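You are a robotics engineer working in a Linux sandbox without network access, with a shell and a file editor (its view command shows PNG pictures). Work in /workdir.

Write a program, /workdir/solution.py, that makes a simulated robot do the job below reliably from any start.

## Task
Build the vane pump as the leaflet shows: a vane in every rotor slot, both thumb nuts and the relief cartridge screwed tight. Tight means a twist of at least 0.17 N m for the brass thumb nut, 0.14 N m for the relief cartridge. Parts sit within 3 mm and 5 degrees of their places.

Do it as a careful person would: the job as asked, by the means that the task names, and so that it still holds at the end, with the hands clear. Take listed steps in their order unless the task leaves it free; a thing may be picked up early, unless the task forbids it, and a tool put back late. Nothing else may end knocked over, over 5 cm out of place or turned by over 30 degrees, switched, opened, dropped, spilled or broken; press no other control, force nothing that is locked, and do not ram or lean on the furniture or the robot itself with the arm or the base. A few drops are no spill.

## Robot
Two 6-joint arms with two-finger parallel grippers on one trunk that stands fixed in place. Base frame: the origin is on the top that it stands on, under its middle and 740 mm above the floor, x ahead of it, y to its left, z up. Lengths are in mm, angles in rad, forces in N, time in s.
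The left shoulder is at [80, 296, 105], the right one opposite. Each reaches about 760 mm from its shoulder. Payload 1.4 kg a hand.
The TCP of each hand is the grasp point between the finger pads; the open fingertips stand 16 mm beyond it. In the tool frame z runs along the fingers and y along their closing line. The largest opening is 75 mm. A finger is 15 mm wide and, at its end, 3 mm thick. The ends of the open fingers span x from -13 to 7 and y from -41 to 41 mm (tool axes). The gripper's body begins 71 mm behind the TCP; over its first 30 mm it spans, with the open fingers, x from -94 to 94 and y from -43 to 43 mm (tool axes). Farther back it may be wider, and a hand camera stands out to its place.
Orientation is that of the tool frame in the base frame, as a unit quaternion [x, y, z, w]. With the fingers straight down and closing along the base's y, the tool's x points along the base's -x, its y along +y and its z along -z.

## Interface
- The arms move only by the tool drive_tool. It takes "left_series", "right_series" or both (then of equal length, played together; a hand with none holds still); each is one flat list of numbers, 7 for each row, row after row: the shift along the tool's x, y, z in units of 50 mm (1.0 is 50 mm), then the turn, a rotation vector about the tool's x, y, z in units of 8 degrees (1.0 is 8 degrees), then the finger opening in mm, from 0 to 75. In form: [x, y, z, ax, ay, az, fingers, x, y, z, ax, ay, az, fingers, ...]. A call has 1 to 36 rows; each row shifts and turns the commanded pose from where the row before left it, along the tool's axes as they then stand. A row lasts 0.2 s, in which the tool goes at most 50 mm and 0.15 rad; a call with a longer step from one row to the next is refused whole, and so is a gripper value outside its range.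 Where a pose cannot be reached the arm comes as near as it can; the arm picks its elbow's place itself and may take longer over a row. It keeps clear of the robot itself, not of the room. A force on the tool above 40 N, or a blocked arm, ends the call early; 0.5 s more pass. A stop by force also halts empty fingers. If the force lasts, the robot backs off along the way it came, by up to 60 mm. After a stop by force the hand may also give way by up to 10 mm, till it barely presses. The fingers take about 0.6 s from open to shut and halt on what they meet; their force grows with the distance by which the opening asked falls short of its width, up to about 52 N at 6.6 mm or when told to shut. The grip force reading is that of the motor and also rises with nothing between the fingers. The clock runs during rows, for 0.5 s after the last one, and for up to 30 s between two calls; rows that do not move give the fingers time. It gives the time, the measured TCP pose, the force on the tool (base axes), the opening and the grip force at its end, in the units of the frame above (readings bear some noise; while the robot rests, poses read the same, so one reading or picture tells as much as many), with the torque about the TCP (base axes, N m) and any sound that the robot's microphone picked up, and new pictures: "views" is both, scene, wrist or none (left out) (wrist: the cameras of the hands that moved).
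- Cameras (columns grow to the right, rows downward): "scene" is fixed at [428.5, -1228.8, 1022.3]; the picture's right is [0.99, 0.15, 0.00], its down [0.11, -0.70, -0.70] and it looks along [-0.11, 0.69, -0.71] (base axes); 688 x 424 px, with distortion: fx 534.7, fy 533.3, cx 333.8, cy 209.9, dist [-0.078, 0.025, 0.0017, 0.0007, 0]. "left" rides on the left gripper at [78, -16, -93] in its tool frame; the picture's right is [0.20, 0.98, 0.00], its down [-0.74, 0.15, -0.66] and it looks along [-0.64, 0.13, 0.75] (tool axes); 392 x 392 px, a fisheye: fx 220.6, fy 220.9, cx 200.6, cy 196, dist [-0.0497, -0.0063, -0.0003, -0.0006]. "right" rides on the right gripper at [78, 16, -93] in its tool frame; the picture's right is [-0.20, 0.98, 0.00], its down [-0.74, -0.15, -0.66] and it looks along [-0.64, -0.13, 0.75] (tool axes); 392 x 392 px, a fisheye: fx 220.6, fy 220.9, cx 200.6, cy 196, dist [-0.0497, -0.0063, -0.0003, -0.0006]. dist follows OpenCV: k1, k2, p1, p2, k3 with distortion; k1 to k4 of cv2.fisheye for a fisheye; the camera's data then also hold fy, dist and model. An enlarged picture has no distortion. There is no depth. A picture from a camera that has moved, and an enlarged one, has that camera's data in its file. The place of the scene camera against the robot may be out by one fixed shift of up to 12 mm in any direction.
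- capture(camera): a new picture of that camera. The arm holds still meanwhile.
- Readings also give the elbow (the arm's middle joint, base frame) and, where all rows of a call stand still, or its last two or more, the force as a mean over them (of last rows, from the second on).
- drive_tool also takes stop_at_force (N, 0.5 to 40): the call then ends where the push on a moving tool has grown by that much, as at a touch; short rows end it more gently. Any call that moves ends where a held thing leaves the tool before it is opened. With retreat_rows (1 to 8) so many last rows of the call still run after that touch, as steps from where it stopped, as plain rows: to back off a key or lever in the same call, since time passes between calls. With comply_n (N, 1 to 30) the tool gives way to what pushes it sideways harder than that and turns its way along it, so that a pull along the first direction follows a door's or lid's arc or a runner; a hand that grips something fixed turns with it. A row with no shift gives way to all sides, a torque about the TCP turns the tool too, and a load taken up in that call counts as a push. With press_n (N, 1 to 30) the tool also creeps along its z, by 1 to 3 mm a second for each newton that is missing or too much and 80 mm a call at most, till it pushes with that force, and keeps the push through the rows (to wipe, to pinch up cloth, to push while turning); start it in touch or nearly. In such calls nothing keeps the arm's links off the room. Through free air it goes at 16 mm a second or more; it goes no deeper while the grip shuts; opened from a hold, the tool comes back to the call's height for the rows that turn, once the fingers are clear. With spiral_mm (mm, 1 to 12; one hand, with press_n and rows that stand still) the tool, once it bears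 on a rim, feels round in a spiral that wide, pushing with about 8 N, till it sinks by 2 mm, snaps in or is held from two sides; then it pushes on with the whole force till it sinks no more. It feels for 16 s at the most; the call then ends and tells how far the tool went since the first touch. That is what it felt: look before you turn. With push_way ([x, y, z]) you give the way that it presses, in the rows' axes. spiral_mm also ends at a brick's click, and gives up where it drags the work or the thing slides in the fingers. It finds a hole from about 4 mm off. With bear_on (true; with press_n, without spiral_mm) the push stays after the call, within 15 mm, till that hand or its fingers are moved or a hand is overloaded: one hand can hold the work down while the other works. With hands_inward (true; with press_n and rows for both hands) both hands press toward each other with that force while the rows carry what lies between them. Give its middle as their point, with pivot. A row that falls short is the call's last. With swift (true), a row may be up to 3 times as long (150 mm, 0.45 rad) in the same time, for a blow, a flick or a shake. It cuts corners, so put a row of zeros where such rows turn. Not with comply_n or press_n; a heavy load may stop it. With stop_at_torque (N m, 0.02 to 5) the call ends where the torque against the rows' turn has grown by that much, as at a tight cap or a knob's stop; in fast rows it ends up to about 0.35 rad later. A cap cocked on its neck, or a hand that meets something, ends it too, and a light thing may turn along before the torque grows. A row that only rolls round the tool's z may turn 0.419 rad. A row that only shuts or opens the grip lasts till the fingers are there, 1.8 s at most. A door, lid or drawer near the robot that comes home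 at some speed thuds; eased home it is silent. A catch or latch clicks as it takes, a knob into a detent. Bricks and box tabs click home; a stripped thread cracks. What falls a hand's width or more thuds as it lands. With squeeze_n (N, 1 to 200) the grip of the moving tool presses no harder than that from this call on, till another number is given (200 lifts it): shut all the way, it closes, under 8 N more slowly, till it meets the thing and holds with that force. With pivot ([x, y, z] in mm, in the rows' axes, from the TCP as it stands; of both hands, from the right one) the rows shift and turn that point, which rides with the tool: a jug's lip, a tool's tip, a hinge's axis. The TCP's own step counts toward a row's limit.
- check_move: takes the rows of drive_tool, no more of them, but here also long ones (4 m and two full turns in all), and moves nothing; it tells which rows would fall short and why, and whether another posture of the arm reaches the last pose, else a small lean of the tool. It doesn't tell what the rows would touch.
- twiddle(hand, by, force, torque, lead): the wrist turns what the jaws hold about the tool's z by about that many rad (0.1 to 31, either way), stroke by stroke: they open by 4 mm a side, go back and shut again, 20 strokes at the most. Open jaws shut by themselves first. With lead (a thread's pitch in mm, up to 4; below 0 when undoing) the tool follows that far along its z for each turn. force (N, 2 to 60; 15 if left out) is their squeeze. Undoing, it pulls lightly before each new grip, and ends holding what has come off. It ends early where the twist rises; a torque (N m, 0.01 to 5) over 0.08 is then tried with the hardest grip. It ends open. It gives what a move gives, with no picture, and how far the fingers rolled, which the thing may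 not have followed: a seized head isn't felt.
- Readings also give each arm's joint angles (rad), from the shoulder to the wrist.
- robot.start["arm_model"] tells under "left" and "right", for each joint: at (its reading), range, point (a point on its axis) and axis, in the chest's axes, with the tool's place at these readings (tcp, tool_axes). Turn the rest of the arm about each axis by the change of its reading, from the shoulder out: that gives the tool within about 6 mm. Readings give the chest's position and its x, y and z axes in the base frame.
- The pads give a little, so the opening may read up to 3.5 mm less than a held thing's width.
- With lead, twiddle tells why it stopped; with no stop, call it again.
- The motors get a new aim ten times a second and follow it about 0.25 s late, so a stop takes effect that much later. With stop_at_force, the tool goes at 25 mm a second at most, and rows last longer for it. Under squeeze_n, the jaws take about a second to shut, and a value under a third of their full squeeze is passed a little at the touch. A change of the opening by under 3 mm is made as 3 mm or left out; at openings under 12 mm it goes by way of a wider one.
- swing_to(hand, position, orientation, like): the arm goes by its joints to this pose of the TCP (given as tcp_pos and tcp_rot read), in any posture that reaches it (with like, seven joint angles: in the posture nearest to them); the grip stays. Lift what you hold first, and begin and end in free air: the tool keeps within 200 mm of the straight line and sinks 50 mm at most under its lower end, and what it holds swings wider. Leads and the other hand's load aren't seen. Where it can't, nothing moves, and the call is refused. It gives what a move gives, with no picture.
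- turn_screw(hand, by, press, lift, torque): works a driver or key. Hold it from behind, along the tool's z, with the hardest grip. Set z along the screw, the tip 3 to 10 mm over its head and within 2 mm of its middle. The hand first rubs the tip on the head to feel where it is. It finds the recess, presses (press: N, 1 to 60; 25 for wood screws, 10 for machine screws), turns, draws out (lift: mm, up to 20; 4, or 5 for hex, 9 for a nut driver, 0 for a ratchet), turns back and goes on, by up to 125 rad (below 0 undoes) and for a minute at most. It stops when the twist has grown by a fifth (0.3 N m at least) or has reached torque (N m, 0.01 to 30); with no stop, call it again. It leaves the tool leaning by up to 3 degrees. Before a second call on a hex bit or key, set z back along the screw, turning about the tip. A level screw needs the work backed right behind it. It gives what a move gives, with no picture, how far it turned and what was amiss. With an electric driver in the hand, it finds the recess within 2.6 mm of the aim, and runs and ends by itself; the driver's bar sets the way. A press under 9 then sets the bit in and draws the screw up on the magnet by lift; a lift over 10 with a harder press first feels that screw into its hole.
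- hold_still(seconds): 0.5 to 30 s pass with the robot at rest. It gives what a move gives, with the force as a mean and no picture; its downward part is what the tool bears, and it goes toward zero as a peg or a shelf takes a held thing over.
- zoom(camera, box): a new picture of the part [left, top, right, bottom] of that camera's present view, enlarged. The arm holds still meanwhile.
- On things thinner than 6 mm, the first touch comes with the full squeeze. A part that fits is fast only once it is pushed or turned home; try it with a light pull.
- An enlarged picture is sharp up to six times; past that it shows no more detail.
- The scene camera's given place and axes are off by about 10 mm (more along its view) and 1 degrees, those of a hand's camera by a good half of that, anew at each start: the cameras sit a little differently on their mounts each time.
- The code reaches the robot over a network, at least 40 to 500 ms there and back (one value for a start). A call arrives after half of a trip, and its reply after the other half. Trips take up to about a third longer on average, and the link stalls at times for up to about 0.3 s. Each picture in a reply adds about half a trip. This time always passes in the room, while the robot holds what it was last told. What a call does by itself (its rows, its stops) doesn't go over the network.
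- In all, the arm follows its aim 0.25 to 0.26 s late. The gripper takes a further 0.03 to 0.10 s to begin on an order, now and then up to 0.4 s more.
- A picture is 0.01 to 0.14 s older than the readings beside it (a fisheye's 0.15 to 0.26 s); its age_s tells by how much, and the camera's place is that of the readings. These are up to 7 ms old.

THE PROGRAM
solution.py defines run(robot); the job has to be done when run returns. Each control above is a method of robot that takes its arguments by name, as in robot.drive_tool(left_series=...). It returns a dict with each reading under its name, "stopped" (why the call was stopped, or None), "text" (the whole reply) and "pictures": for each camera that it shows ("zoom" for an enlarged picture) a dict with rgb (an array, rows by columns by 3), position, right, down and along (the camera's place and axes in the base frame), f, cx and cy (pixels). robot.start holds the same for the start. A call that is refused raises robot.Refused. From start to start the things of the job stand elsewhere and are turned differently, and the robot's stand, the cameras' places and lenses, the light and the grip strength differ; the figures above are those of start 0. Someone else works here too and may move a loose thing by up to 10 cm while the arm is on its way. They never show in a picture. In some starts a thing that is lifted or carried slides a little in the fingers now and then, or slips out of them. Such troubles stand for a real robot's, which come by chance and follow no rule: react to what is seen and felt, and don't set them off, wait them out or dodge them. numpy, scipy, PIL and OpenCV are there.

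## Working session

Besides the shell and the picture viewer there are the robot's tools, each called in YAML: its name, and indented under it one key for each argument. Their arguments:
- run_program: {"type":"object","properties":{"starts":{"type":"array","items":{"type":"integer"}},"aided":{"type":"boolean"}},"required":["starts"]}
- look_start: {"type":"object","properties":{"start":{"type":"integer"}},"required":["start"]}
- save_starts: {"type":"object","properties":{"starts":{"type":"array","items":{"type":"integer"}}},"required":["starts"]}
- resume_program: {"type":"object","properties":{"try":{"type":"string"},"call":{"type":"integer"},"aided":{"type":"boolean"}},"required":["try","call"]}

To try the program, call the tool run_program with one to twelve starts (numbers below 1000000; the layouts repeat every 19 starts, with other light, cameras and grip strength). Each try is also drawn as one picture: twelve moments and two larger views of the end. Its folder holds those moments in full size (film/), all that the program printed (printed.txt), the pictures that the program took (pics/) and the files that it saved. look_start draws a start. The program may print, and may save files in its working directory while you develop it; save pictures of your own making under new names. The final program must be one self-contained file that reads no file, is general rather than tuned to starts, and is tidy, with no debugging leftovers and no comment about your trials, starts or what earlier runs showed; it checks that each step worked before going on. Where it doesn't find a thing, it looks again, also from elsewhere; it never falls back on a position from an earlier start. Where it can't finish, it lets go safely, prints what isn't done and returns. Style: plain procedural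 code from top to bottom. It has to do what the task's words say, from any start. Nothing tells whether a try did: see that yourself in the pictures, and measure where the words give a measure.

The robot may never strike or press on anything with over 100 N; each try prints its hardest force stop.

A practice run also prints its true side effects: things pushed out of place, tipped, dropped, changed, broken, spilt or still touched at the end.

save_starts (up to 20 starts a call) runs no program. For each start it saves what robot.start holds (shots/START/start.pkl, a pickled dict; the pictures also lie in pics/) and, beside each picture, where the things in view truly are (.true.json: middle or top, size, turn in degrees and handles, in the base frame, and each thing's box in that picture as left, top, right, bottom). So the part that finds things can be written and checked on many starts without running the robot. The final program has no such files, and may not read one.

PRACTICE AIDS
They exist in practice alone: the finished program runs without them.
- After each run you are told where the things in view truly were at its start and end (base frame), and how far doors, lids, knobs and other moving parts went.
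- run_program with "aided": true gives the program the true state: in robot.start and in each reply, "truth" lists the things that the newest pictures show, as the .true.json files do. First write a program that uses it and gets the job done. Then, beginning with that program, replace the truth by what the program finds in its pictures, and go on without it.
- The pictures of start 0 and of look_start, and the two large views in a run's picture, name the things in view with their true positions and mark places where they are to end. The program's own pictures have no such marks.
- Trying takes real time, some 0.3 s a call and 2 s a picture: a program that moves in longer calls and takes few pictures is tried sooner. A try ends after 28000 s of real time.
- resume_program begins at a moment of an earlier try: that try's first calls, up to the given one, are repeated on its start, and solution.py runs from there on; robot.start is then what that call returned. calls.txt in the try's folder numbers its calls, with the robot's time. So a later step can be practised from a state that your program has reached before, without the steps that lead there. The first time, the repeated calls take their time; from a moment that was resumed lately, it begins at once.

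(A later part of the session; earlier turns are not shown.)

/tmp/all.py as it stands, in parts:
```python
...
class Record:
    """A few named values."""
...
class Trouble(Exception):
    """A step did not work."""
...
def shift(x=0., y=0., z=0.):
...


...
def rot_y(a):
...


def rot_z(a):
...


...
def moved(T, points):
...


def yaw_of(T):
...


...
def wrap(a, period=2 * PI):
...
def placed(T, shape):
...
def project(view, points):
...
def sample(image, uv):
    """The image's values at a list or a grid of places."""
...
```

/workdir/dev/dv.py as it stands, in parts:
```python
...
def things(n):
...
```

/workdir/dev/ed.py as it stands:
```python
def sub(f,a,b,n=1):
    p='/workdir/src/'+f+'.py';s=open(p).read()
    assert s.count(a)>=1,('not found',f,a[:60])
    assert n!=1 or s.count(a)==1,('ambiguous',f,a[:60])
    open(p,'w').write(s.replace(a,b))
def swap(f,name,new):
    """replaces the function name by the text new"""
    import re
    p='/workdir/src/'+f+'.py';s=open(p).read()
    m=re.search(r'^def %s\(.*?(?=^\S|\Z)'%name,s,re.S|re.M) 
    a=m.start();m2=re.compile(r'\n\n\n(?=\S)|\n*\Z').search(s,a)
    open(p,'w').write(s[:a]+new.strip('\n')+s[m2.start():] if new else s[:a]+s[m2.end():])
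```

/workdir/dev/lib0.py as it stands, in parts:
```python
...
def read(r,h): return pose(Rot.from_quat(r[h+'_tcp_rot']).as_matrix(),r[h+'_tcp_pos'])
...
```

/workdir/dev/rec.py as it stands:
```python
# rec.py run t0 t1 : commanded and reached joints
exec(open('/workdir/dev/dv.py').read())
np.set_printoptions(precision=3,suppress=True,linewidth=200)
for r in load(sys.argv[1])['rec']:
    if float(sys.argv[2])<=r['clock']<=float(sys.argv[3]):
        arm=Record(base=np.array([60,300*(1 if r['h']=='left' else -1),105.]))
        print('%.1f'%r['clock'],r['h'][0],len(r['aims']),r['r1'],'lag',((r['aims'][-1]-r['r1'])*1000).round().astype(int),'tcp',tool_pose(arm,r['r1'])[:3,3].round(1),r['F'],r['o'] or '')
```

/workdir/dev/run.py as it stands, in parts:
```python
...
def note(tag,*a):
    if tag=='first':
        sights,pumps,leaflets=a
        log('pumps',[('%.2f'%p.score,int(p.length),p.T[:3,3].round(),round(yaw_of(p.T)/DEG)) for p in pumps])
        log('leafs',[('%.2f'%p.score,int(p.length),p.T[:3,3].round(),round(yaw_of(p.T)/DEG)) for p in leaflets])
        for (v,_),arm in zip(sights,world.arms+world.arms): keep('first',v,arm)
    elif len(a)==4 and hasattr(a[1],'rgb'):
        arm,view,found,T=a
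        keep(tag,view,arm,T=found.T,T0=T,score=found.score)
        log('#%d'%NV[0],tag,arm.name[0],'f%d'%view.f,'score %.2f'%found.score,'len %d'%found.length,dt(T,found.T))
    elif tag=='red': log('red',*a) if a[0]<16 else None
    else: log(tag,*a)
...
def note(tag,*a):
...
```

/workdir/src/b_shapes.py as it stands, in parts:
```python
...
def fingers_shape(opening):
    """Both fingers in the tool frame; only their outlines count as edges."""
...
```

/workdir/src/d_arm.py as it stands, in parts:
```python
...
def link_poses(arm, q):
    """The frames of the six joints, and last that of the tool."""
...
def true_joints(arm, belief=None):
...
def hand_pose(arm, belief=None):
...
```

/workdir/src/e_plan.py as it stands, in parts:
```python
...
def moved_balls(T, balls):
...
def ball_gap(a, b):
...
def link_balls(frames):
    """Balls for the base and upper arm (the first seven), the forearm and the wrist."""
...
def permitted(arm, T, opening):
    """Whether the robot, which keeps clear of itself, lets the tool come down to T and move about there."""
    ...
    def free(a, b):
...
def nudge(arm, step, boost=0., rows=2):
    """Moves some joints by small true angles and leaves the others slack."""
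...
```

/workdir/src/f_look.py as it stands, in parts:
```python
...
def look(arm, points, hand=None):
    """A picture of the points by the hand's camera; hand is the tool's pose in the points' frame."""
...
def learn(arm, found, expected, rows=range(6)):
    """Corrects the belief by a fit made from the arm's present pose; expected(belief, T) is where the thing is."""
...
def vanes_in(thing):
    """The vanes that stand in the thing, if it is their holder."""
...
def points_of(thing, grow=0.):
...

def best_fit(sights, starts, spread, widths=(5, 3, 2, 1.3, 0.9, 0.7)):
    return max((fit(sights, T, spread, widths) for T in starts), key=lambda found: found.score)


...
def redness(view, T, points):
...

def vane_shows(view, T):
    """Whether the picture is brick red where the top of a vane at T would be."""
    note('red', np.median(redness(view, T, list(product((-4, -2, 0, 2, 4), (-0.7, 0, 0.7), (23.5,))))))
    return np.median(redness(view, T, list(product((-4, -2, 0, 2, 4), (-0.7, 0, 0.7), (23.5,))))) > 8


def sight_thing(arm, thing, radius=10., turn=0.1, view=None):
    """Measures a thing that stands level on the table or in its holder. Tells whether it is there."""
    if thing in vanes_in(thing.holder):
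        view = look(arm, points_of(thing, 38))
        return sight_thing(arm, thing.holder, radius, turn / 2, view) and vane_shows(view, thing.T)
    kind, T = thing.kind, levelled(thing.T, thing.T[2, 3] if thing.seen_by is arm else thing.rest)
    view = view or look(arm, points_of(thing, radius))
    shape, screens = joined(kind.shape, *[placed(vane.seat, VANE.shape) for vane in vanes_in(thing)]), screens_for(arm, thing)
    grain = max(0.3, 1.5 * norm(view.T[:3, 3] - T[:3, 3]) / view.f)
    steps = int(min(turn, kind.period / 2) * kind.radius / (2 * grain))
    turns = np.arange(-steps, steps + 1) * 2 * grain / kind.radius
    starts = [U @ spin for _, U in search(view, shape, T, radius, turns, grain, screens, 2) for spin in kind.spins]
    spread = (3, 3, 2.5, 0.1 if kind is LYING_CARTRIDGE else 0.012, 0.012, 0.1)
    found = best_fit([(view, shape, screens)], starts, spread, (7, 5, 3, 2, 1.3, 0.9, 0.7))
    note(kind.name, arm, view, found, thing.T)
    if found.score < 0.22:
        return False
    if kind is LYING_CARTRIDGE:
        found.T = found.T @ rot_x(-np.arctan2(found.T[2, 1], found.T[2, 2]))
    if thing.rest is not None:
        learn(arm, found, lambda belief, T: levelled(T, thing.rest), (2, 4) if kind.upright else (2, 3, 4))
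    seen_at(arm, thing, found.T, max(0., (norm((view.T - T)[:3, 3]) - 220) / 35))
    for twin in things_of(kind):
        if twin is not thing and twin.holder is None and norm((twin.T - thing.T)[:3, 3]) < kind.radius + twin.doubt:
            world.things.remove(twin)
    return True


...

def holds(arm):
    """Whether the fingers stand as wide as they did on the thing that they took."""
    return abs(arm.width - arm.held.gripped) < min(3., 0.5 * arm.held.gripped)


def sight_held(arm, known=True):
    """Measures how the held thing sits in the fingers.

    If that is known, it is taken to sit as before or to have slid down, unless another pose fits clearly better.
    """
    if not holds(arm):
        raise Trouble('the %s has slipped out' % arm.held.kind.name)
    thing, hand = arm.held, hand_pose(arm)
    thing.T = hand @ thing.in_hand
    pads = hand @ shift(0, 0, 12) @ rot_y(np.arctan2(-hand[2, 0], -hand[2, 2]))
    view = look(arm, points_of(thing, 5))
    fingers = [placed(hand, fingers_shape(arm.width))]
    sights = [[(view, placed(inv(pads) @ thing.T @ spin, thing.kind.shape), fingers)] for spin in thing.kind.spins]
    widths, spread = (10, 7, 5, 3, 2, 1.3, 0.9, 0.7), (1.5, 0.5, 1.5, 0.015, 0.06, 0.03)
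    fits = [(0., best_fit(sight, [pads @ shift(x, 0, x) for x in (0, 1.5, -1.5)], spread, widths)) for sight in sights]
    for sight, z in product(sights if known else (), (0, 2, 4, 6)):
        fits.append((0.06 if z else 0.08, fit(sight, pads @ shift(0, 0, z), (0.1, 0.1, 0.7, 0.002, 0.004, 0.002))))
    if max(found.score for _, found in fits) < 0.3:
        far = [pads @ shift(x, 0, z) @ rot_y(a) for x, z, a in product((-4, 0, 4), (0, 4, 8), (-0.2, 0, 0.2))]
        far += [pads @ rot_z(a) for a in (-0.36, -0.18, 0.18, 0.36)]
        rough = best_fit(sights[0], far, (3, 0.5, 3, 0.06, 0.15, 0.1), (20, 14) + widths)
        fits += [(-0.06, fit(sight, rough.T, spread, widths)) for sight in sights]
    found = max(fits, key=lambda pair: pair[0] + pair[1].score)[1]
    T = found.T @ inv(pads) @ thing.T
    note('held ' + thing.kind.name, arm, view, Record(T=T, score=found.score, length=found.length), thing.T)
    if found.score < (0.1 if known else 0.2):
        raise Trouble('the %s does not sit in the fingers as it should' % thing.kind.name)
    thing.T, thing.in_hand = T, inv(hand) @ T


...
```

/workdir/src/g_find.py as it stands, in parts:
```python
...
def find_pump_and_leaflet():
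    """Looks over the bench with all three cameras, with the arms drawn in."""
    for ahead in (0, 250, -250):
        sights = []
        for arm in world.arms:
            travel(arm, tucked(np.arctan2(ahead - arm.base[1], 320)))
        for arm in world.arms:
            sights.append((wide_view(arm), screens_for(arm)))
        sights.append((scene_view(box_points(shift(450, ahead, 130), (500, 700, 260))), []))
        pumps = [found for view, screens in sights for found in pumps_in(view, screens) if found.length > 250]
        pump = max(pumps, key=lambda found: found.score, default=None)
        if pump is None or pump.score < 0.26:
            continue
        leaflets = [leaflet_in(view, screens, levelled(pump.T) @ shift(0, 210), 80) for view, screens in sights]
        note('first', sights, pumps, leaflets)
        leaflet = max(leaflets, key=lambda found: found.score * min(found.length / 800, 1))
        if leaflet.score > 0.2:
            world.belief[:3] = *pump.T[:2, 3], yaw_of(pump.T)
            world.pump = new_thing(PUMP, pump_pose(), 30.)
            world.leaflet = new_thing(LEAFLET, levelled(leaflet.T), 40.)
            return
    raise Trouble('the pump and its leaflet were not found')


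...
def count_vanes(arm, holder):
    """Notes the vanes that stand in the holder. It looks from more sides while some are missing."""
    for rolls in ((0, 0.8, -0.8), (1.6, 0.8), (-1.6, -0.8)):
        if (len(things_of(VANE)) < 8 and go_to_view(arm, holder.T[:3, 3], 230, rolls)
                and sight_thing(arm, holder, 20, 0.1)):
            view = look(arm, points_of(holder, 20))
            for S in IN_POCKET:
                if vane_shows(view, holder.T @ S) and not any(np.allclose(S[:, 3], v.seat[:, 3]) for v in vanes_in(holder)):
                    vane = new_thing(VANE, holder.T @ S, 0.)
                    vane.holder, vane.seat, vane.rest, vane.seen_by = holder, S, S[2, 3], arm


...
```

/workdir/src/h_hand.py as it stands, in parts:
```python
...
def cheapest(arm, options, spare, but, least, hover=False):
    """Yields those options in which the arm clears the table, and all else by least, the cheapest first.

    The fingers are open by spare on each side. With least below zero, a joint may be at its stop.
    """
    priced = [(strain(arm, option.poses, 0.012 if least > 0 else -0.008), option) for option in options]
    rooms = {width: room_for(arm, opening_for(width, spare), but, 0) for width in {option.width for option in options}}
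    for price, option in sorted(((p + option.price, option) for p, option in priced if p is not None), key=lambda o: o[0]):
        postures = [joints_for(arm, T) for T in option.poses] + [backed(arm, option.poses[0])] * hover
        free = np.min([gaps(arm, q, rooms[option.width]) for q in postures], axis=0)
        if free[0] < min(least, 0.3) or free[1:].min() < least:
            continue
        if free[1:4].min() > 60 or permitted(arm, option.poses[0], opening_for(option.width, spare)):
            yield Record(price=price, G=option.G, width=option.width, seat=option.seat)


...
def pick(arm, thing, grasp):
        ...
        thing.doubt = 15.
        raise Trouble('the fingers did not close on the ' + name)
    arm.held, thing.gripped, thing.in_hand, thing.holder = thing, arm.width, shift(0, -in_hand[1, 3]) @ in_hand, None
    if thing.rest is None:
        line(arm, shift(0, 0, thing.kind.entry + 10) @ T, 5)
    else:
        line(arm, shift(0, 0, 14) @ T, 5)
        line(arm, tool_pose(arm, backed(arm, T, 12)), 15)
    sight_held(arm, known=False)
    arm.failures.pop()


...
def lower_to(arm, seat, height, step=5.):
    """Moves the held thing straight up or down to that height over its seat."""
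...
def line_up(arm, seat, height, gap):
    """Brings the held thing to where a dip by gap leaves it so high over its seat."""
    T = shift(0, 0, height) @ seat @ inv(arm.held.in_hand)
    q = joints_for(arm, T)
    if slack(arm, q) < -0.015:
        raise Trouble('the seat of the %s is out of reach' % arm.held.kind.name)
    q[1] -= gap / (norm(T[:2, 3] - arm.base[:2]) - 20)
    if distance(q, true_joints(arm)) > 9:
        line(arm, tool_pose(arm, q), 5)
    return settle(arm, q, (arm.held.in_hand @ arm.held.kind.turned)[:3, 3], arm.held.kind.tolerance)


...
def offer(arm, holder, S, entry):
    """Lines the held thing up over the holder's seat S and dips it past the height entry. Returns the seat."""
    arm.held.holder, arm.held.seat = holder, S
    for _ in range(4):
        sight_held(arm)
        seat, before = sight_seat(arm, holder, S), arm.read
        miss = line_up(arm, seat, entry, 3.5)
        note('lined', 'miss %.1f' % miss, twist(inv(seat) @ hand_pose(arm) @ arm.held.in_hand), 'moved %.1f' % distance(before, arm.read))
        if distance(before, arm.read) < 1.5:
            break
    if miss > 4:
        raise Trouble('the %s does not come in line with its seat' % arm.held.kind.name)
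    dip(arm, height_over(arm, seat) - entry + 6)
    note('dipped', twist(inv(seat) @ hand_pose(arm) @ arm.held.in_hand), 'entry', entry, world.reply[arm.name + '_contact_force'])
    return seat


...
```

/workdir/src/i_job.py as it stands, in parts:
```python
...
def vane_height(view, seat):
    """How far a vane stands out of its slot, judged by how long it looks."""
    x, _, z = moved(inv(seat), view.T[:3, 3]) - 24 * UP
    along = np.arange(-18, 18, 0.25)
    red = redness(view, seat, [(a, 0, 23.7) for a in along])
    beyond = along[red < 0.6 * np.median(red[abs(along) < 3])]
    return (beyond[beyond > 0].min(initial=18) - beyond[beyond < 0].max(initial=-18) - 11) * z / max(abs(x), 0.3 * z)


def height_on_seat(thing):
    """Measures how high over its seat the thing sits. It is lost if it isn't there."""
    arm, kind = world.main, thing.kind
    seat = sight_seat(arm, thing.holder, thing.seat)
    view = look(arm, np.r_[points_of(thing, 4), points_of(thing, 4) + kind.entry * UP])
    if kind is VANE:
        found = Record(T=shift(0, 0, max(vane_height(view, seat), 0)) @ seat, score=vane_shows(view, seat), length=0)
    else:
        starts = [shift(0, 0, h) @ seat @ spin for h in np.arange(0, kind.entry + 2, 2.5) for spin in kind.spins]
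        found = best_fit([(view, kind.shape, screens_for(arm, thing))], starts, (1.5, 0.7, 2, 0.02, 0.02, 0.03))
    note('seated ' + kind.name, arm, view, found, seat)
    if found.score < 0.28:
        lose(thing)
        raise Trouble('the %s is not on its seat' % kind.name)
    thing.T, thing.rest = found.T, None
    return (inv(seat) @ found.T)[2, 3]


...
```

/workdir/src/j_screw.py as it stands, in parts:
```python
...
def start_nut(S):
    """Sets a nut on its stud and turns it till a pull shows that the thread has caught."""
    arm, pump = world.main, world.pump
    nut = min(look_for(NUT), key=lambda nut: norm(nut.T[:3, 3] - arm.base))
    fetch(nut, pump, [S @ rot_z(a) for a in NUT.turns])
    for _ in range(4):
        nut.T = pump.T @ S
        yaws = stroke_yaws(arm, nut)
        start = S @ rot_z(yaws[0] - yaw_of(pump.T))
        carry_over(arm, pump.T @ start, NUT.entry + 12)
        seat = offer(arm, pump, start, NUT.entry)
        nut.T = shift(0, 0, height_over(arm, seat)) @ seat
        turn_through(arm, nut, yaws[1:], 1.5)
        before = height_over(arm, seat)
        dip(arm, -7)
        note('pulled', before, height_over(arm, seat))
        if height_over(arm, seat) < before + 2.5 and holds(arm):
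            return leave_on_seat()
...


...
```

```bash
cd /workdir; python dev/rec.py 029_start64 607 621; echo; python dev/rec.py 029_start70 1286 1326; echo;  python dev/rec.py 029_start74 1276 1292; grep "swing_to\|drive" runs/029_start70/calls.txt | awk '$2>1315 && $2<1330' | cut -c1-200
```

```text
607.7 r 33 [ 1.406  0.79   0.948  1.367 -0.026 -1.078] lag [  5  17 -10   0  -8 -10] tcp [ 99.2 146.7  67.5] [-1.6, -9.7, -2.4] 
609.3 r 3 [ 1.402  0.782  1.052  1.264 -0.033 -1.092] lag [-5 24 -3 -1 -6 -6] tcp [102.3 147.7  44.3] [0.0, 1.1, 2.3] 
610.2 r 4 [ 1.402  0.784  1.051  1.26  -0.033 -1.092] lag [ -4  30  65 -72  17  20] tcp [102.6 148.7  43.8] [-0.8, -1.1, 1.8] 
611.3 r 2 [ 1.402  0.785  1.05   1.263 -0.033 -1.092] lag [  1  66   1 -29  -1  27] tcp [102.5 148.4  43.8] [-1.3, -3.9, 0.9] 
612.3 r 2 [ 1.402  0.79   1.048  1.264 -0.033 -1.092] lag [  2  64   1 -31  -1  29] tcp [102.6 148.1  42. ] [-1.8, -4.7, 0.5] 
613.2 r 2 [ 1.402  0.79   1.048  1.264 -0.033 -1.092] lag [  1  68   0 -31  -1  31] tcp [102.6 148.2  41.9] [-1.1, -3.2, 0.3] 
614.2 r 2 [ 1.402  0.79   1.048  1.264 -0.033 -1.092] lag [  1  71   0 -33  -1  34] tcp [102.6 148.2  41.9] [-0.2, -3.6, 0.9] 
615.2 r 2 [ 1.401  0.79   1.048  1.264 -0.033 -1.091] lag [  2  74  -1 -34  -1  36] tcp [102.7 148.2  41.9] [-1.2, -2.9, 0.2] 
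616.1 r 2 [ 1.401  0.79   1.049  1.263 -0.033 -1.091] lag [  1  78  -1 -35  -1  38] tcp [102.7 148.1  41.8] [-0.9, -3.7, -0.2] 
617.1 r 2 [ 1.401  0.79   1.049  1.263 -0.033 -1.091] lag [  1  80  -1 -38  -1  40] tcp [102.7 148.1  41.7] [-0.9, -3.9, -0.3] 
618.0 r 2 [ 1.401  0.79   1.049  1.263 -0.033 -1.091] lag [  1  83   0 -40  -1  42] tcp [102.7 148.1  41.7] [-0.1, -2.7, 1.0] 
619.0 r 2 [ 1.401  0.79   1.049  1.263 -0.033 -1.091] lag [  2  86  -1 -41  -1  45] tcp [102.7 148.1  41.7] [0.0, -4.2, 0.1] 
620.1 r 2 [ 1.402  0.79   1.05   1.262 -0.033 -1.092] lag [  1  89  -1 -42  -1  47] tcp [102.6 148.1  41.5] [-1.2, -2.7, 0.7] 

1286.6 r 20 [-0.502 -0.414  1.801  1.39  -0.008 -0.024] lag [ -2 -12  14 -11   8 -14] tcp [ 224.9 -390.7  210.3] [2.4, -0.4, 3.2] 
1321.6 r 23 [-0.012  1.039  0.547  1.385  0.157 -1.871] lag [ 6 10 -2 74 13 -8] tcp [ 606.5 -239.1   69.3] [-9.0, 0.4, -2.6] 

1276.8 r 22 [-0.148  1.003  0.606  1.46   0.149 -1.852] lag [  5  28 -24  10  12 -11] tcp [ 582.8 -310.7   66.9] [-8.6, 0.2, -1.1] 
1278.8 r 4 [-0.124  0.861  1.001  1.184  0.121 -2.039] lag [   4  -21   -3  -10   -8 -110] tcp [ 577.8 -304.9   33. ] [8.7, -1.5, 0.7] 
1280.3 r 4 [-0.119  0.866  1.042  1.112  0.128 -2.04 ] lag [   6   26    3   -4    9 -116] tcp [ 583.7 -302.1   21.9] [0.4, -0.8, 1.8] 
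1281.8 r 2 [-0.12   0.867  1.047  1.109  0.128 -2.039] lag [   1    4   18  -16    0 -113] tcp [ 583.2 -302.3   20.2] [1.7, 0.5, 1.4] 
1282.8 r 2 [-0.12   0.866  1.047  1.108  0.128 -2.039] lag [   1    5   15  -14    0 -115] tcp [ 583.2 -302.3   20.1] [1.4, 0.1, 1.4] 
1283.9 r 2 [-0.12   0.866  1.048  1.108  0.128 -2.039] lag [   1    5   19  -15    0 -118] tcp [ 583.2 -302.3   20.1] [1.4, 0.1, 1.8] 
1284.9 r 2 [-0.12   0.864  1.061  1.098  0.128 -2.04 ] lag [   1    8    8   -8    0 -119] tcp [ 582.2 -302.4   17.9] [1.4, 0.1, 1.8] 
1286.0 r 2 [-0.121  0.864  1.048  1.1    0.128 -2.039] lag [   2    4  -15   -2    0 -117] tcp [ 585.1 -303.1   21.6] [-6.6, 0.8, -1.5] 
1287.0 r 2 [-0.121  0.865  1.048  1.099  0.128 -2.039] lag [   1    4   18    2    0 -119] tcp [ 585.1 -303.3   21.2] [-1.0, 0.0, 0.8] 
1288.0 r 2 [-0.121  0.867  1.054  1.104  0.128 -2.039] lag [   1    2   16   -5    0 -121] tcp [ 582.4 -302.8   18.1] [2.8, -0.8, 2.2] 
1289.1 r 2 [-0.12   0.864  1.028  1.105  0.128 -2.04 ] lag [   0    8    2   -1    0 -124] tcp [ 588.9 -303.4   27.5] [-8.2, 0.3, -1.0] 
1290.2 r 2 [-0.121  0.865  1.055  1.106  0.128 -2.039] lag [   1    4    9    0    0 -131] tcp [ 581.8 -302.6   18.7] [3.6, -0.7, 0.6] 
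1291.2 r 2 [-0.122  0.866  1.052  1.106  0.128 -2.04 ] lag [   2    3  -21  -13    0 -132] tcp [ 582.4 -303.3   18.9] [-5.8, 1.1, -1.7] 
2567 1321.6 s drive_tool
2568 1322.5 s swing_to
2570 1324.5 s swing_to
2572 1326.5 s swing_to
2574 1329.5 s drive_tool
```

```bash
cd /workdir; cat > /tmp/e.py <<'E'
exec(open('/workdir/dev/ed.py').read())
# colour
swap('f_look','redness','''
def colours_at(view, T, points):
    return sample(view.rgb, project(view, moved(T, points))).astype(float)
''')
swap('f_look','vane_shows','''
def vane_shows(view, T, in_pocket):
    """Whether the picture is brick red where the top of a vane at T would be. By a pocket, a dark red will do."""
    red, green, blue = np.median(colours_at(view, T, list(product((-4, -2, 0, 2, 4), (-0.7, 0, 0.7), (23.5,)))), axis=0)
    note('red', red - 2 * green + blue, (red + 4) / (green + 4))
    return red + 4 > 1.17 * (green + 4) if in_pocket else red - 2 * green + blue > 10
''')
sub('f_look',"and vane_shows(view, thing.T)","and vane_shows(view, thing.T, True)")
sub('g_find',"if vane_shows(view, holder.T @ S) and not any(np.allclose(S[:, 3], v.seat[:, 3]) for v in vanes_in(holder)):",
"known = any(np.allclose(S[:, 3], vane.seat[:, 3]) for vane in vanes_in(holder))\n                if not known and vane_shows(view, holder.T @ S, True):")
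sub('i_job',"red = redness(view, seat, [(a, 0, 23.7) for a in along])","red = colours_at(view, seat, [(a, 0, 23.7) for a in along]) @ [1, -2, 1]")
sub('i_job',"score=vane_shows(view, seat)","score=vane_shows(view, seat, False)")
# yaw wrap
sub('f_look',"""    if thing.rest is not None:
        learn(""","""    found.T = found.T @ rot_z(kind.period * round(wrap(yaw_of(T) - yaw_of(found.T)) / kind.period))
    if thing.rest is not None:
        learn(""")
# holds
swap('f_look','holds','''
def holds(arm):
    """Whether the thing that was taken still keeps the fingers apart."""
    return arm.width > 0.5 * arm.held.gripped
''')
swap('f_look','sight_held','''
def sight_held(arm, known=True, least=0.1):
    """Measures how the held thing sits in the fingers; the fit has to score at least least.

    If that is known, it is taken to sit as before or to have slid down, unless another pose fits clearly better.
    """
    if not holds(arm):
        raise Trouble('the %s has slipped out' % arm.held.kind.name)
    thing, hand = arm.held, hand_pose(arm)
    thing.T = hand @ thing.in_hand
    pads = hand @ shift(0, 0, 12) @ rot_y(np.arctan2(-hand[2, 0], -hand[2, 2]))
    view = look(arm, points_of(thing, 5))
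    fingers = [placed(hand, fingers_shape(arm.width))]
    sights = [[(view, placed(inv(pads) @ thing.T @ spin, thing.kind.shape), fingers)] for spin in thing.kind.spins]
    widths, spread = (10, 7, 5, 3, 2, 1.3, 0.9, 0.7), (1.5, 0.5, 1.5, 0.015, 0.06, 0.03)
    length = 0.75 * fit(sights[0], pads, spread, (0.7,)).length + 1
    fits = [(0., best_fit(sight, [pads @ shift(x, 0, x) for x in (0, 1.5, -1.5)], spread, widths, length)) for sight in sights]
    for sight, z in product(sights if known else (), (0, 2, 4, 6)):
        fits.append((0.06 if z else 0.08, fit(sight, pads @ shift(0, 0, z), (0.1, 0.1, 0.7, 0.002, 0.004, 0.002))))
    if max(found.score for _, found in fits) < 0.3 or abs(arm.width - thing.gripped) > 2:
        far = [pads @ shift(x, 0, z) @ rot_y(a) for x, z, a in product((-4, 0, 4), (0, 4, 8), (-0.2, 0, 0.2))]
        far += [pads @ rot_z(a) for a in (-0.36, -0.18, 0.18, 0.36) if thing.kind is not VANE]
        rough = best_fit(sights[0], far, (3, 0.5, 3, 0.06, 0.15, 0.1), (20, 14) + widths, length)
        fits += [(-0.08, fit(sight, rough.T, spread, widths)) for sight in sights]
    found = max(fits, key=lambda pair: pair[0] + merit(pair[1], length))[1]
    T = found.T @ inv(pads) @ thing.T
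    note('held ' + thing.kind.name, arm, view, Record(T=T, score=found.score, length=found.length), thing.T)
    if found.score < least:
        raise Trouble('the %s does not sit in the fingers as it should' % thing.kind.name)
    thing.T, thing.in_hand, thing.gripped = T, inv(hand) @ T, arm.width
''')
swap('f_look','best_fit','''
def merit(found, length):
    """The score of a fit, less if not so long a stretch of its edges shows."""
    return found.score * min(found.length / length, 1)


def best_fit(sights, starts, spread, widths=(5, 3, 2, 1.3, 0.9, 0.7), length=1.):
    return max((fit(sights, T, spread, widths) for T in starts), key=lambda found: merit(found, length))
''')
sub('g_find',"key=lambda found: found.score * min(found.length / 800, 1))","key=lambda found: merit(found, 800))")
sub('h_hand',"sight_held(arm, known=False)","sight_held(arm, known=False, least=0.2)")
sub('h_hand',"""        sight_held(arm)
        lower_to(arm, seat, 8, 8)""","""        sight_held(arm, least=0)
        lower_to(arm, seat, 8, 8)""")
# dips
swap('h_hand','dip','''
def dip_step(arm, q, depth):
    """The step from the joint angles q that lowers the held thing by depth.

    The shoulder does it alone, which leaves the thing in line; close to the base the wrist has to help.
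    """
    frames = link_poses(arm, q)
    point = (frames[6] @ arm.held.in_hand @ arm.held.kind.turned)[:3, 3]
    J = np.array([np.cross(F[:3, 1], point - F[:3, 3]) for F in (frames[1], frames[3])]).T
    steep = norm(J[:2, 0]) < -0.36 * J[2, 0]
    shoulder, wrist = (-depth / J[2, 0], 0) if steep else np.linalg.lstsq(J, -depth * UP, rcond=None)[0]
    return np.array([0, shoulder, 0, wrist, 0, 0])


def dip(arm, depth):
    return nudge(arm, dip_step(arm, true_joints(arm), depth), rows=4)
''')
sub('h_hand',"    q[1] -= gap / (norm(T[:2, 3] - arm.base[:2]) - 20)\n","    q -= dip_step(arm, q, gap)\n")
sub('j_screw',"        nut.T = pump.T @ S\n","        nut.T = pump.T @ shift(0, 0, NUT.drop) @ S\n")
# fewer checks
swap('e_plan','gaps','''
def solid_gaps(balls, room):
    balls = balls.astype(np.float32)
    depth = (balls[:, :3] @ room.planes[:3] + room.planes[3]).reshape(len(balls), -1, len(BEARINGS)).max(2)
    return (depth - balls[:, 3:]).min(0)


def gaps(arm, q, room, first=2):
    """How far the arm at q, from its ball number first on, is from each solid of the room, the other arm and itself."""
    frames = link_poses(arm, q)
    links, hand = link_balls(frames), moved_balls(frames[6], room.hand)
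    balls = np.r_[links[first:], hand]
    return np.r_[solid_gaps(balls, room), ball_gap(balls, room.other) - 40, ball_gap(hand, links[:6]) - 5]
''')
sub('h_hand',"""        if free[1:4].min() > 60 or permitted(""","""        from_robot = gaps(arm, postures[0], rooms[option.width], 5)[[1, 2, 3, -1]].min()
        if from_robot > 55 or permitted(""")
E
python /tmp/e.py; sed -i "s/elif tag=='red': log('red',\*a) if a\[0\]<16 else None/elif tag=='red': log('red',*a) if 1.08<a[1]<1.25 or 4<a[0]<16 and a[1]<1.25 else None/" dev/run.py; cat dev/t21.py; cat dev/t34.py; python dev/t34.py 2>&1 | grep -A14 "^6\b\|^16\b" | head -60
```

```text
exec(open('/workdir/dev/dv.py').read())
exec(open('/workdir/dev/truth.py').read())
PL=pickle.load(open('/workdir/dev/pl.pkl','rb'))
PL[7]=(pose((322,-180,0),(0,0,-45*DEG)),pose((523,-108,0),(0,0,-36*DEG)))
PL[16]=PL[11]
def tl(G): return round(180-tilt_of(G)/DEG)
KN={k.name:k for k,*_ in SOUGHT}
def setup(n):
    st=pickle.load(open(f'/workdir/shots/{n}/start.pkl','rb'))
    world.robot=Record(check_move=lambda **k:{'text':'every row is in reach'});world.things=[];world.belief=np.zeros(21);world.arms=[new_arm('left',1,st),new_arm('right',-1,st)];take_reading(st)
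    for a in world.arms: a.read=a.aim=tucked(a.side*.5);a.play*=0
    P=levelled(PL[n][0]);world.pump=new_thing(PUMP,P,0);world.leaflet=new_thing(LEAFLET,levelled(PL[n][1]),10)
    world.main,world.helper=sorted(world.arms,key=lambda a:norm(a.base-P[:3,3]))
    for name,x,y,yaw in true_list(n):
        if name=='vane': continue
        k=KN[name];T=pose((x,y,k.rest),(0,0,yaw*DEG))
        if k is LYING_CARTRIDGE: T=T@rot_z(PI)@shift(12)
        t=new_thing(k,T,1)
        if k is HOLDER:
            for S in IN_POCKET:
                v=new_thing(VANE,T@S,0);v.holder,v.seat=t,S
def go(thing,holder,seats,out):
    arm=world.main
    seats=[S@inv(thing.kind.turned) for S in seats]
    onward=onward_grasps(thing,holder,seats)
    c=next(takes(arm,thing,thing.T,onward),None);nm=thing.kind.name.split()[-1][:4]
    if c is None:
        for ms in (False,True):
            r=min(filter(None,[plan_relay(m,thing,onward,ms) for m in world.arms]),key=lambda p:p.price,default=None)
            if r: break
        if r is None: out.append(nm+':NONE%s'%thing.T[:2,3]);thing.fitted=True;return
        c=next(takes(arm,thing,r.put.seat,onward))
        out.append('%s:%s%s%d>%d'%(nm,r.mover.name[0].upper(),'*w%d*'%r.put.width if ms else '',tl(r.put.G),tl(c.G)))
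    else: out.append('%s:%d'%(nm if thing.kind is not VANE else 'v',tl(c.G)))
    S=inv(holder.T)@c.seat@thing.kind.turned
    thing.kind=thing.kind.upright or thing.kind
    thing.T=holder.T@S;thing.fitted=True;thing.doubt=0;thing.holder=holder;thing.seat=S
    if thing.kind.tight:
        try: out[-1]+='(%.1f)'%np.ptp(stroke_yaws(arm,thing))
        except Trouble: out[-1]+='(NOROOM)'
if __name__=='__main__':
  for n in ([int(a) for a in sys.argv[1:]] or sorted(PL)):
    setup(n);t0=time.time();out=[];pump=world.pump
    for k,h in ((PLATE,BODY_TOP),(ROTOR,PLATE_TOP),(RING,PLATE_TOP)):
        go(loose(k)[0],pump,[shift(0,0,h)@rot_z(a) for a in np.arange(0,6,k.period)],out)
    rotor=things_of(ROTOR)[0]
    while loose(VANE):
        vanes=loose(VANE);slots=[[S,S@rot_z(PI)] for S in IN_SLOT if not any(v.holder is rotor and norm((v.seat-S)[:2,3])<5 for v in fitted(VANE))]
        onward=[onward_grasps(vanes[0],rotor,s) for s in slots]
        best=[[next(takes(world.main,v,v.T,g),None) for g in onward] for v in vanes]
        prices=np.array([[t.price if t else 99 for t in row] for row in best])
        i,j=min(zip(*linear_sum_assignment(prices)),key=lambda p:prices[p])
        go(vanes[i],rotor,slots[j],out)
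    go(loose(COVER)[0],pump,[shift(0,0,RING_TOP)@rot_z(a) for a in (0,PI)],out)
    for x,t in zip((-40,40),loose(NUT)): go(t,pump,[shift(x,0,COVER_TOP)@rot_z(a*PI/6) for a in range(12)],out)
    go(loose(CARTRIDGE)[0],pump,[shift(PORT_X,0,PORT_FOOT)@rot_z(a*PI/8) for a in range(16)],out)
    print(n,' '.join(out),'%.0fs'%(time.time()-t0),flush=True)
exec(open('/workdir/dev/t21.py').read().split("if __name__")[0])
for n in sorted(PL):
    print(n,'pump',PL[n][0][:2,3].round(),round(yaw_of(PL[n][0])/DEG),'leaf',PL[n][1][:2,3].round(),round(yaw_of(PL[n][1])/DEG),' '.join('%s(%d,%d)'%(a.split()[-1][:4],x,y) for a,x,y,_ in true_list(n) if a!='vane'))
16 pump [388. 171.] -134 leaf [577.  46.] -134 plat(212,244) ring(521,364) roto(446,126) cove(758,373) nut(92,155) nut(335,-151) cart(416,48) hold(170,-134) hold(157,29)
17 pump [ 344. -202.] -45 leaf [514. -58.] -45 plat(183,-57) ring(72,104) roto(209,57) cove(381,-65) nut(498,-277) nut(589,-304) cart(235,-215) hold(318,-397) hold(629,-325)
18 pump [ 322. -195.] -45 leaf [486. -49.] -44 plat(471,-158) ring(108,-44) roto(298,-45) cove(247,171) nut(416,-513) nut(466,-290) cart(523,-327) hold(487,-428) hold(629,-325)
```

```bash
cd /workdir; python dev/t34.py | cut -c1-230; python - <<'E'
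from PIL import Image
import numpy as np,glob
ims=[np.array(Image.open(glob.glob(f'/workdir/shots/{n}/pics/*scene.png')[0]).convert('RGB').resize((1032,636))) for n in (6,16)]
Image.fromarray(np.vstack(ims)).save('/workdir/v/a.png')
E
cat dev/truth.py; ls runs | grep "start6$\|start25\|start16\|start35\|start44"
```

```text
0 pump [ 314. -177.] -44 leaf [ 479. -128.] -44 plat(174,-200) ring(303,-33) roto(215,68) cove(147,201) nut(519,-596) nut(356,-396) cart(539,-308) hold(503,-397) hold(629,-325)
1 pump [298. -32.] -88 leaf [521. -27.] -88 plat(317,173) ring(424,68) roto(189,-61) cove(345,316) nut(219,-157) nut(380,-145) cart(397,-297) hold(230,-373) hold(365,-425)
2 pump [ 295. -170.] -90 leaf [ 520. -195.] -90 plat(125,-64) ring(433,-156) roto(369,-14) cove(364,178) nut(98,-175) nut(328,-386) cart(223,-640) hold(188,-466) hold(365,-425)
3 pump [ 331. -181.] -44 leaf [437. -46.] -47 plat(208,-247) ring(240,-3) roto(180,-85) cove(76,95) nut(451,-310) nut(685,-285) cart(590,-335) hold(514,-435) hold(0,900)
4 pump [ 328. -209.] -44 leaf [496. -59.] -44 plat(251,63) ring(473,-144) roto(197,-105) cove(162,194) nut(317,-28) nut(504,-237) cart(532,-473) hold(394,-421) hold(629,-325)
5 pump [309. -97.] -45 leaf [462.  56.] -48 plat(394,-28) ring(247,-212) roto(130,-12) cove(134,171) nut(618,-465) nut(619,-191) cart(479,-420) hold(373,-331) hold(629,-325)
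7 pump [ 322. -180.] -45 leaf [ 523. -108.] -36 plat(172,-101) ring(238,18) roto(471,-187) cove(105,134) nut(544,-515) nut(266,-329) cart(669,-485) hold(422,-413) hold(629,-325)
8 pump [ 327. -162.] -46 leaf [495.  10.] -48 plat(241,-266) ring(422,-19) cove(201,19) nut(316,-455) nut(402,-300) cart(706,-328) hold(493,-267) hold(629,-325) roto(87,124)
9 pump [287. -62.] -90 leaf [513. -83.] -90 plat(282,169) ring(432,-95) roto(126,-46) cove(237,323) nut(451,-455) nut(123,-432) cart(326,-256) hold(365,-425) hold(212,-285)
10 pump [ 298. -136.] -89 leaf [ 487. -149.] -97 plat(75,-147) ring(391,36) roto(215,-37) cove(464,144) nut(400,-154) nut(400,-308) cart(468,-449) hold(193,-447) hold(365,-425)
11 pump [388. 171.] -134 leaf [577.  46.] -134 plat(534,279) ring(473,77) roto(331,306) cove(565,444) nut(52,94) nut(375,-91) cart(30,-91) hold(170,-134) hold(170,67)
12 pump [ 342. -116.] -45 leaf [479.  24.] -45 plat(473,-94) ring(169,-121) roto(376,-18) cove(245,63) nut(259,-232) nut(669,-220) cart(540,-342) hold(462,-407) hold(629,-325)
13 pump [324. -97.] -45 leaf [495.  47.] -45 plat(178,-224) ring(388,17) roto(202,239) cove(180,-39) nut(591,-229) cart(687,-417) hold(459,-338) hold(629,-325) nut(532,-437)
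15 pump [325. -98.] -46 leaf [483.  30.] -51 plat(444,-88) ring(125,-76) roto(331,46) cove(197,231) nut(405,-384) nut(659,-389) cart(441,-239) hold(514,-355) hold(629,-325)
16 pump [388. 171.] -134 leaf [577.  46.] -134 plat(212,244) ring(521,364) roto(446,126) cove(758,373) nut(92,155) nut(335,-151) cart(416,48) hold(170,-134) hold(157,29)
17 pump [ 344. -202.] -45 leaf [514. -58.] -45 plat(183,-57) ring(72,104) roto(209,57) cove(381,-65) nut(498,-277) nut(589,-304) cart(235,-215) hold(318,-397) hold(629,-325)
18 pump [ 322. -195.] -45 leaf [486. -49.] -44 plat(471,-158) ring(108,-44) roto(298,-45) cove(247,171) nut(416,-513) nut(466,-290) cart(523,-327) hold(487,-428) hold(629,-325)
EXTRA={0:[('vane holder',503.5,-397,-51)],3:[('vane holder',514,-435,-66)],6:[('brass thumb nut',120,-177,120)],8:[('slotted rotor',87,124,128)],9:[('vane holder',212,-285,-76)],
11:[('vane holder',170,67,-165)],13:[('brass thumb nut',532,-437,130)],16:[('vane holder',157,29,-128)],18:[('vane holder',487,-428,-47)]}
NAMES={'plate':'port plate','rotor':'rotor','cam ring':'cam ring','pump vane':'vane','vane holder':'vane holder','cover':'cover','nut':'thumb nut','relief':'relief cartridge','cartridge holder':'cartridge holder'}
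def true_list(n):
    n%=19;out=[(t['name'],*t['centre'][:2],t['yaw']) for t in things(n) if 'centre' in t]+EXTRA.get(n,[])
    out=[([v for k,v in NAMES.items() if k in o[0]]+[None])[:1]+list(o[1:]) for o in out]
    if not any(o[0]=='cartridge holder' for o in out):
        out.append(['cartridge holder',*{1:(365,-425),2:(365,-425),9:(365,-425),10:(365,-425),3:(0,900),11:(170,-134),16:(170,-134),6:(0,0)}.get(n,(629,-325)),0])
    return [o for o in out if o[0]]
010_start16
021_start25
021_start35
```

View /workdir/v/a.png

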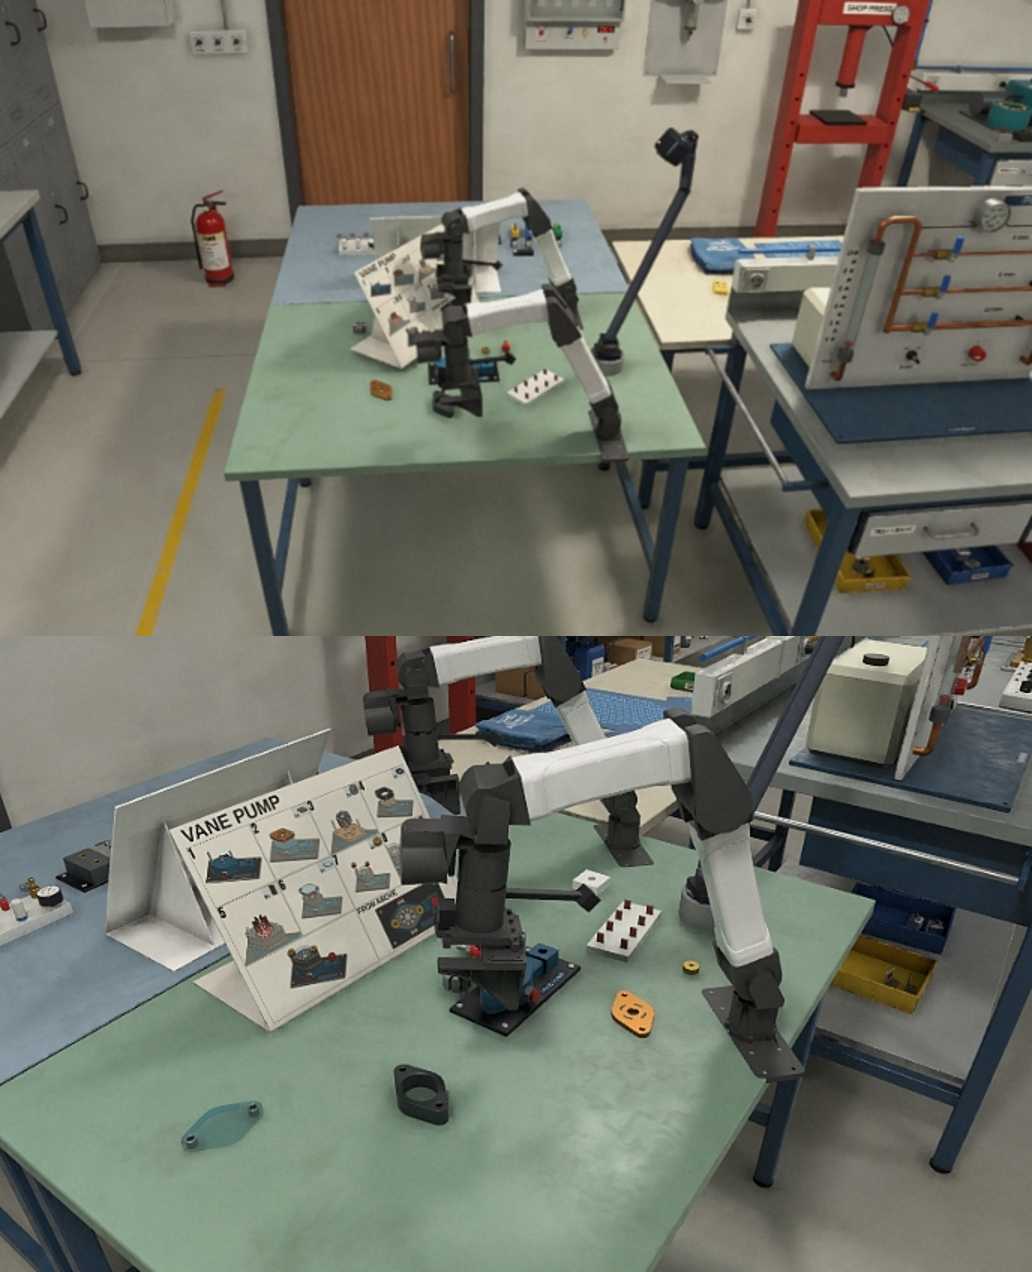

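```bash
cd /workdir; python - <<'E'
exec(open('/workdir/dev/dv.py').read())
for n in (6,16):
    for t in things(n):
        if 'vane'!=t['name'][-4:]: print(n,t['name'],t.get('centre',t.get('top')),t.get('yaw'),t.get('size'))
E
grep -v "? \|wide\|CHECKP" runs/021_start25/log.txt | cut -c1-200 | head -40; ls shots; ls shots/6/pics
```

```text
6 bronze port plate [647.0, 73.0, 4.0] 121.0 [100.0, 60.0, 8.0]
6 cam ring [478.0, 159.0, 12.0] 113.0 [100.0, 60.0, 24.0]
6 slotted rotor [719.0, -241.0, 12.0] -98.0 [42.0, 42.0, 24.0]
6 clear pump cover [528.0, -129.0, 6.0] 154.0 [100.0, 60.0, 12.0]
6 brass thumb nut [343.0, -97.0, 7.0] 28.0 [25.0, 25.0, 13.0]
6 relief cartridge [281.0, -113.0, 13.0] -95.0 [26.0, 26.0, 42.0]
6 leaflet [537.0, -235.0, 142.0] -128.0 [420.0, 193.0, 265.0]
6 vane holder [219.0, 94.0, 6.0] -140.0 [160.0, 70.0, 12.0]
6 leaflet [470.0, -552.0, 133.0] 0.0 [420.0, 193.0, 265.0]
16 bronze port plate [212.0, 244.0, 4.0] -89.0 [100.0, 60.0, 8.0]
16 cam ring [521.0, 364.0, 12.0] -61.0 [100.0, 60.0, 24.0]
16 slotted rotor [446.0, 126.0, 12.0] -36.0 [42.0, 42.0, 24.0]
16 clear pump cover [758.0, 373.0, 6.0] 31.0 [100.0, 60.0, 12.0]
16 brass thumb nut [92.0, 155.0, 7.0] 38.0 [25.0, 25.0, 13.0]
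16 brass thumb nut [335.0, -151.0, 7.0] -146.0 [25.0, 25.0, 13.0]
16 relief cartridge [416.0, 48.0, 13.0] -26.0 [26.0, 26.0, 42.0]
16 cartridge holder [170.0, -134.0, 9.0] -135.0 [50.0, 50.0, 18.0]
  24.1 pumps [('0.35', 1084, array([438., -16.,  12.]), 177), ('0.34', 1079, array([445., -22., -11.]), 178), ('0.13', 627, array([667., 325.,  23.]), 94), ('0.38', 1488, array([448.,  20.,  -5.]), 18
  24.1 leafs [('0.17', 922, array([517., -55.,  19.]), 178), ('0.17', 1031, array([ 482., -124.,   15.]), 169), ('0.10', 1639, array([ 475., -267.,   -5.]), -161)]
  35.7 pumps [('0.37', 1540, array([434.,  -2.,   6.]), 177), ('0.36', 888, array([447., -22.,  -6.]), 179), ('0.15', 593, array([658., 348.,  14.]), 82), ('0.39', 1588, array([448.,  22.,  -3.]), -18
  35.7 leafs [('0.39', 148, array([ 467., -199.,    1.]), -175), ('0.14', 824, array([555., -72.,   7.]), -180), ('0.14', 1467, array([ 447., -168.,   20.]), -146)]
  49.3 pumps [('0.37', 868, array([437., -23.,  13.]), 178), ('0.40', 1405, array([442., -10., -17.]), 178), ('0.11', 613, array([748., 186.,  11.]), 43), ('0.41', 1809, array([448.,  21.,  -4.]), 180
  49.3 leafs [('0.21', 837, array([ 420., -176.,   23.]), 177), ('0.24', 624, array([ 640., -270.,  -18.]), 153), ('0.10', 2153, array([ 483., -282.,    4.]), -164)]
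  64.5 #10 pump l f404 score 0.47 len 3986 [ 5.21 29.89  7.41  0.97  1.69 -2.72]
  72.2 #11 pump l f389 score 0.58 len 4692 [-1.38 -2.84 -0.5   0.06  0.33  0.18]
  82.2 #12 pump l f456 score 0.42 len 5325 [ 1.11  1.97  1.11  0.22  0.05 -0.21]
  86.9 #13 pump l f365 score 0.44 len 5013 [-0.06  0.7  -0.39  0.4   0.09 -0.  ]
  92.5 #14 pump l f393 score 0.46 len 5657 [ 0.52 -1.73  0.52 -0.03  0.12 -0.04]
 104.2 #15 pump l f482 score 0.50 len 5468 [ 1.73  0.26  0.14 -0.12 -0.16 -0.15]
 110.1 #16 leaflet l f206 score 0.21 len 1081 [ 1.17 39.56 15.62 -0.44 -0.77 32.34]
 182.8 SURVEY left ['thumb nut', 'rotor', 'cover'] 8
 193.1 #75 pump r f406 score 0.48 len 3858 [-11.91  15.19  -4.8    2.01  -0.96  -1.32]
 201.0 #76 pump r f438 score 0.42 len 4511 [ 0.4  -2.25  1.87  0.47  0.1   0.13]
 211.1 #77 pump r f441 score 0.60 len 5073 [-0.41  0.96 -1.82  0.   -0.13 -0.13]
 215.9 #78 pump r f452 score 0.52 len 5539 [-0.7  -0.44  1.53 -0.22  0.08  0.25]
 221.4 #79 pump r f458 score 0.49 len 5536 [ 2.12  0.46 -0.87  0.03 -0.35  0.13]
 233.2 #80 pump r f439 score 0.45 len 5668 [-0.48  1.29  0.2   0.09  0.2   0.06]
 291.2 SURVEY right ['rotor'] 8
 291.2 cpu 86.872323589
0
1
10
11
12
13
15
16
17
18
2
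3
4
5
6
7
8
9
000_left.json
000_left.png
000_left.true.json
000_right.json
000_right.png
000_right.true.json
000_scene.json
000_scene.png
000_scene.true.json
```

look_start:
  start: 25

```text
clock: 0.0
left_tcp_pos: [397.5, 294.3, 116.5]
left_tcp_rot: [-0.002, 1.0, -0.006, -0.005]
left_contact_force: [0.4, -1.1, -0.7]
left_ft_torque: [-0.02, 0.0, 0.0]
left_width: 74.9
left_gripper_force: 0.1
left_joint angles: [0.01, 0.438, 0.0, 1.325, 1.389, 1.559, 0.014]
left_elbow: [192.0, 299.0, 344.0]
right_tcp_pos: [388.1, -219.6, 123.5]
right_tcp_rot: [-0.004, 1.0, 0.003, -0.009]
right_contact_force: [-0.6, 0.9, -0.3]
right_ft_torque: [0.01, -0.01, 0.01]
right_width: 74.9
right_gripper_force: 0.0
right_joint angles: [0.209, 0.442, 0.0, 1.292, 1.422, 1.56, 0.201]
right_elbow: [190.0, -272.0, 344.1]
chest position: [-0.1, -0.0, 105.2]
chest axes: [[1.0, 0.0, 0.0], [0.0, 1.0, 0.0], [0.0, 0.0, 1.0]]
pictures: runs/030_start25/pics/000_scene.png, runs/030_start25/pics/000_right.png, runs/030_start25/pics/000_left.png
```

```bash
cd /workdir; python - <<'E'
from PIL import Image
import numpy as np,glob
d='/workdir/runs/030_start25/pics/'
a=np.array(Image.open(d+'000_scene.png').convert('RGB').resize((1376,848)))
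b=[np.array(Image.open(d+f'000_{s}.png').convert('RGB').resize((688,688))) for s in ('left','right')]
Image.fromarray(np.vstack([a,np.hstack(b)])).save('/workdir/v/a.png')
E
cat runs/030_start25/pics/000_scene.json | head -30 | tr -d '\n ' ; ls runs/021_start25
```

```text
{"position":[559.7,952.6,1031.0],"right":[-0.9647,0.2634,0.0],"down":[0.1796,0.6579,-0.7314],"along":[-0.1926,-0.7055,-0.682],"f":534.7,"cx":333.8,"cy":209.9,"fy":533.3,"dist":[-0.078,0.025,0.0017,0.0007,0],"model":"radial","age_s":0.093}calls.txt
ck_found.pkl
data.pkl
film
film.png
found.pkl
keep.pkl
log.txt
pics
printed.txt
solution.py
```

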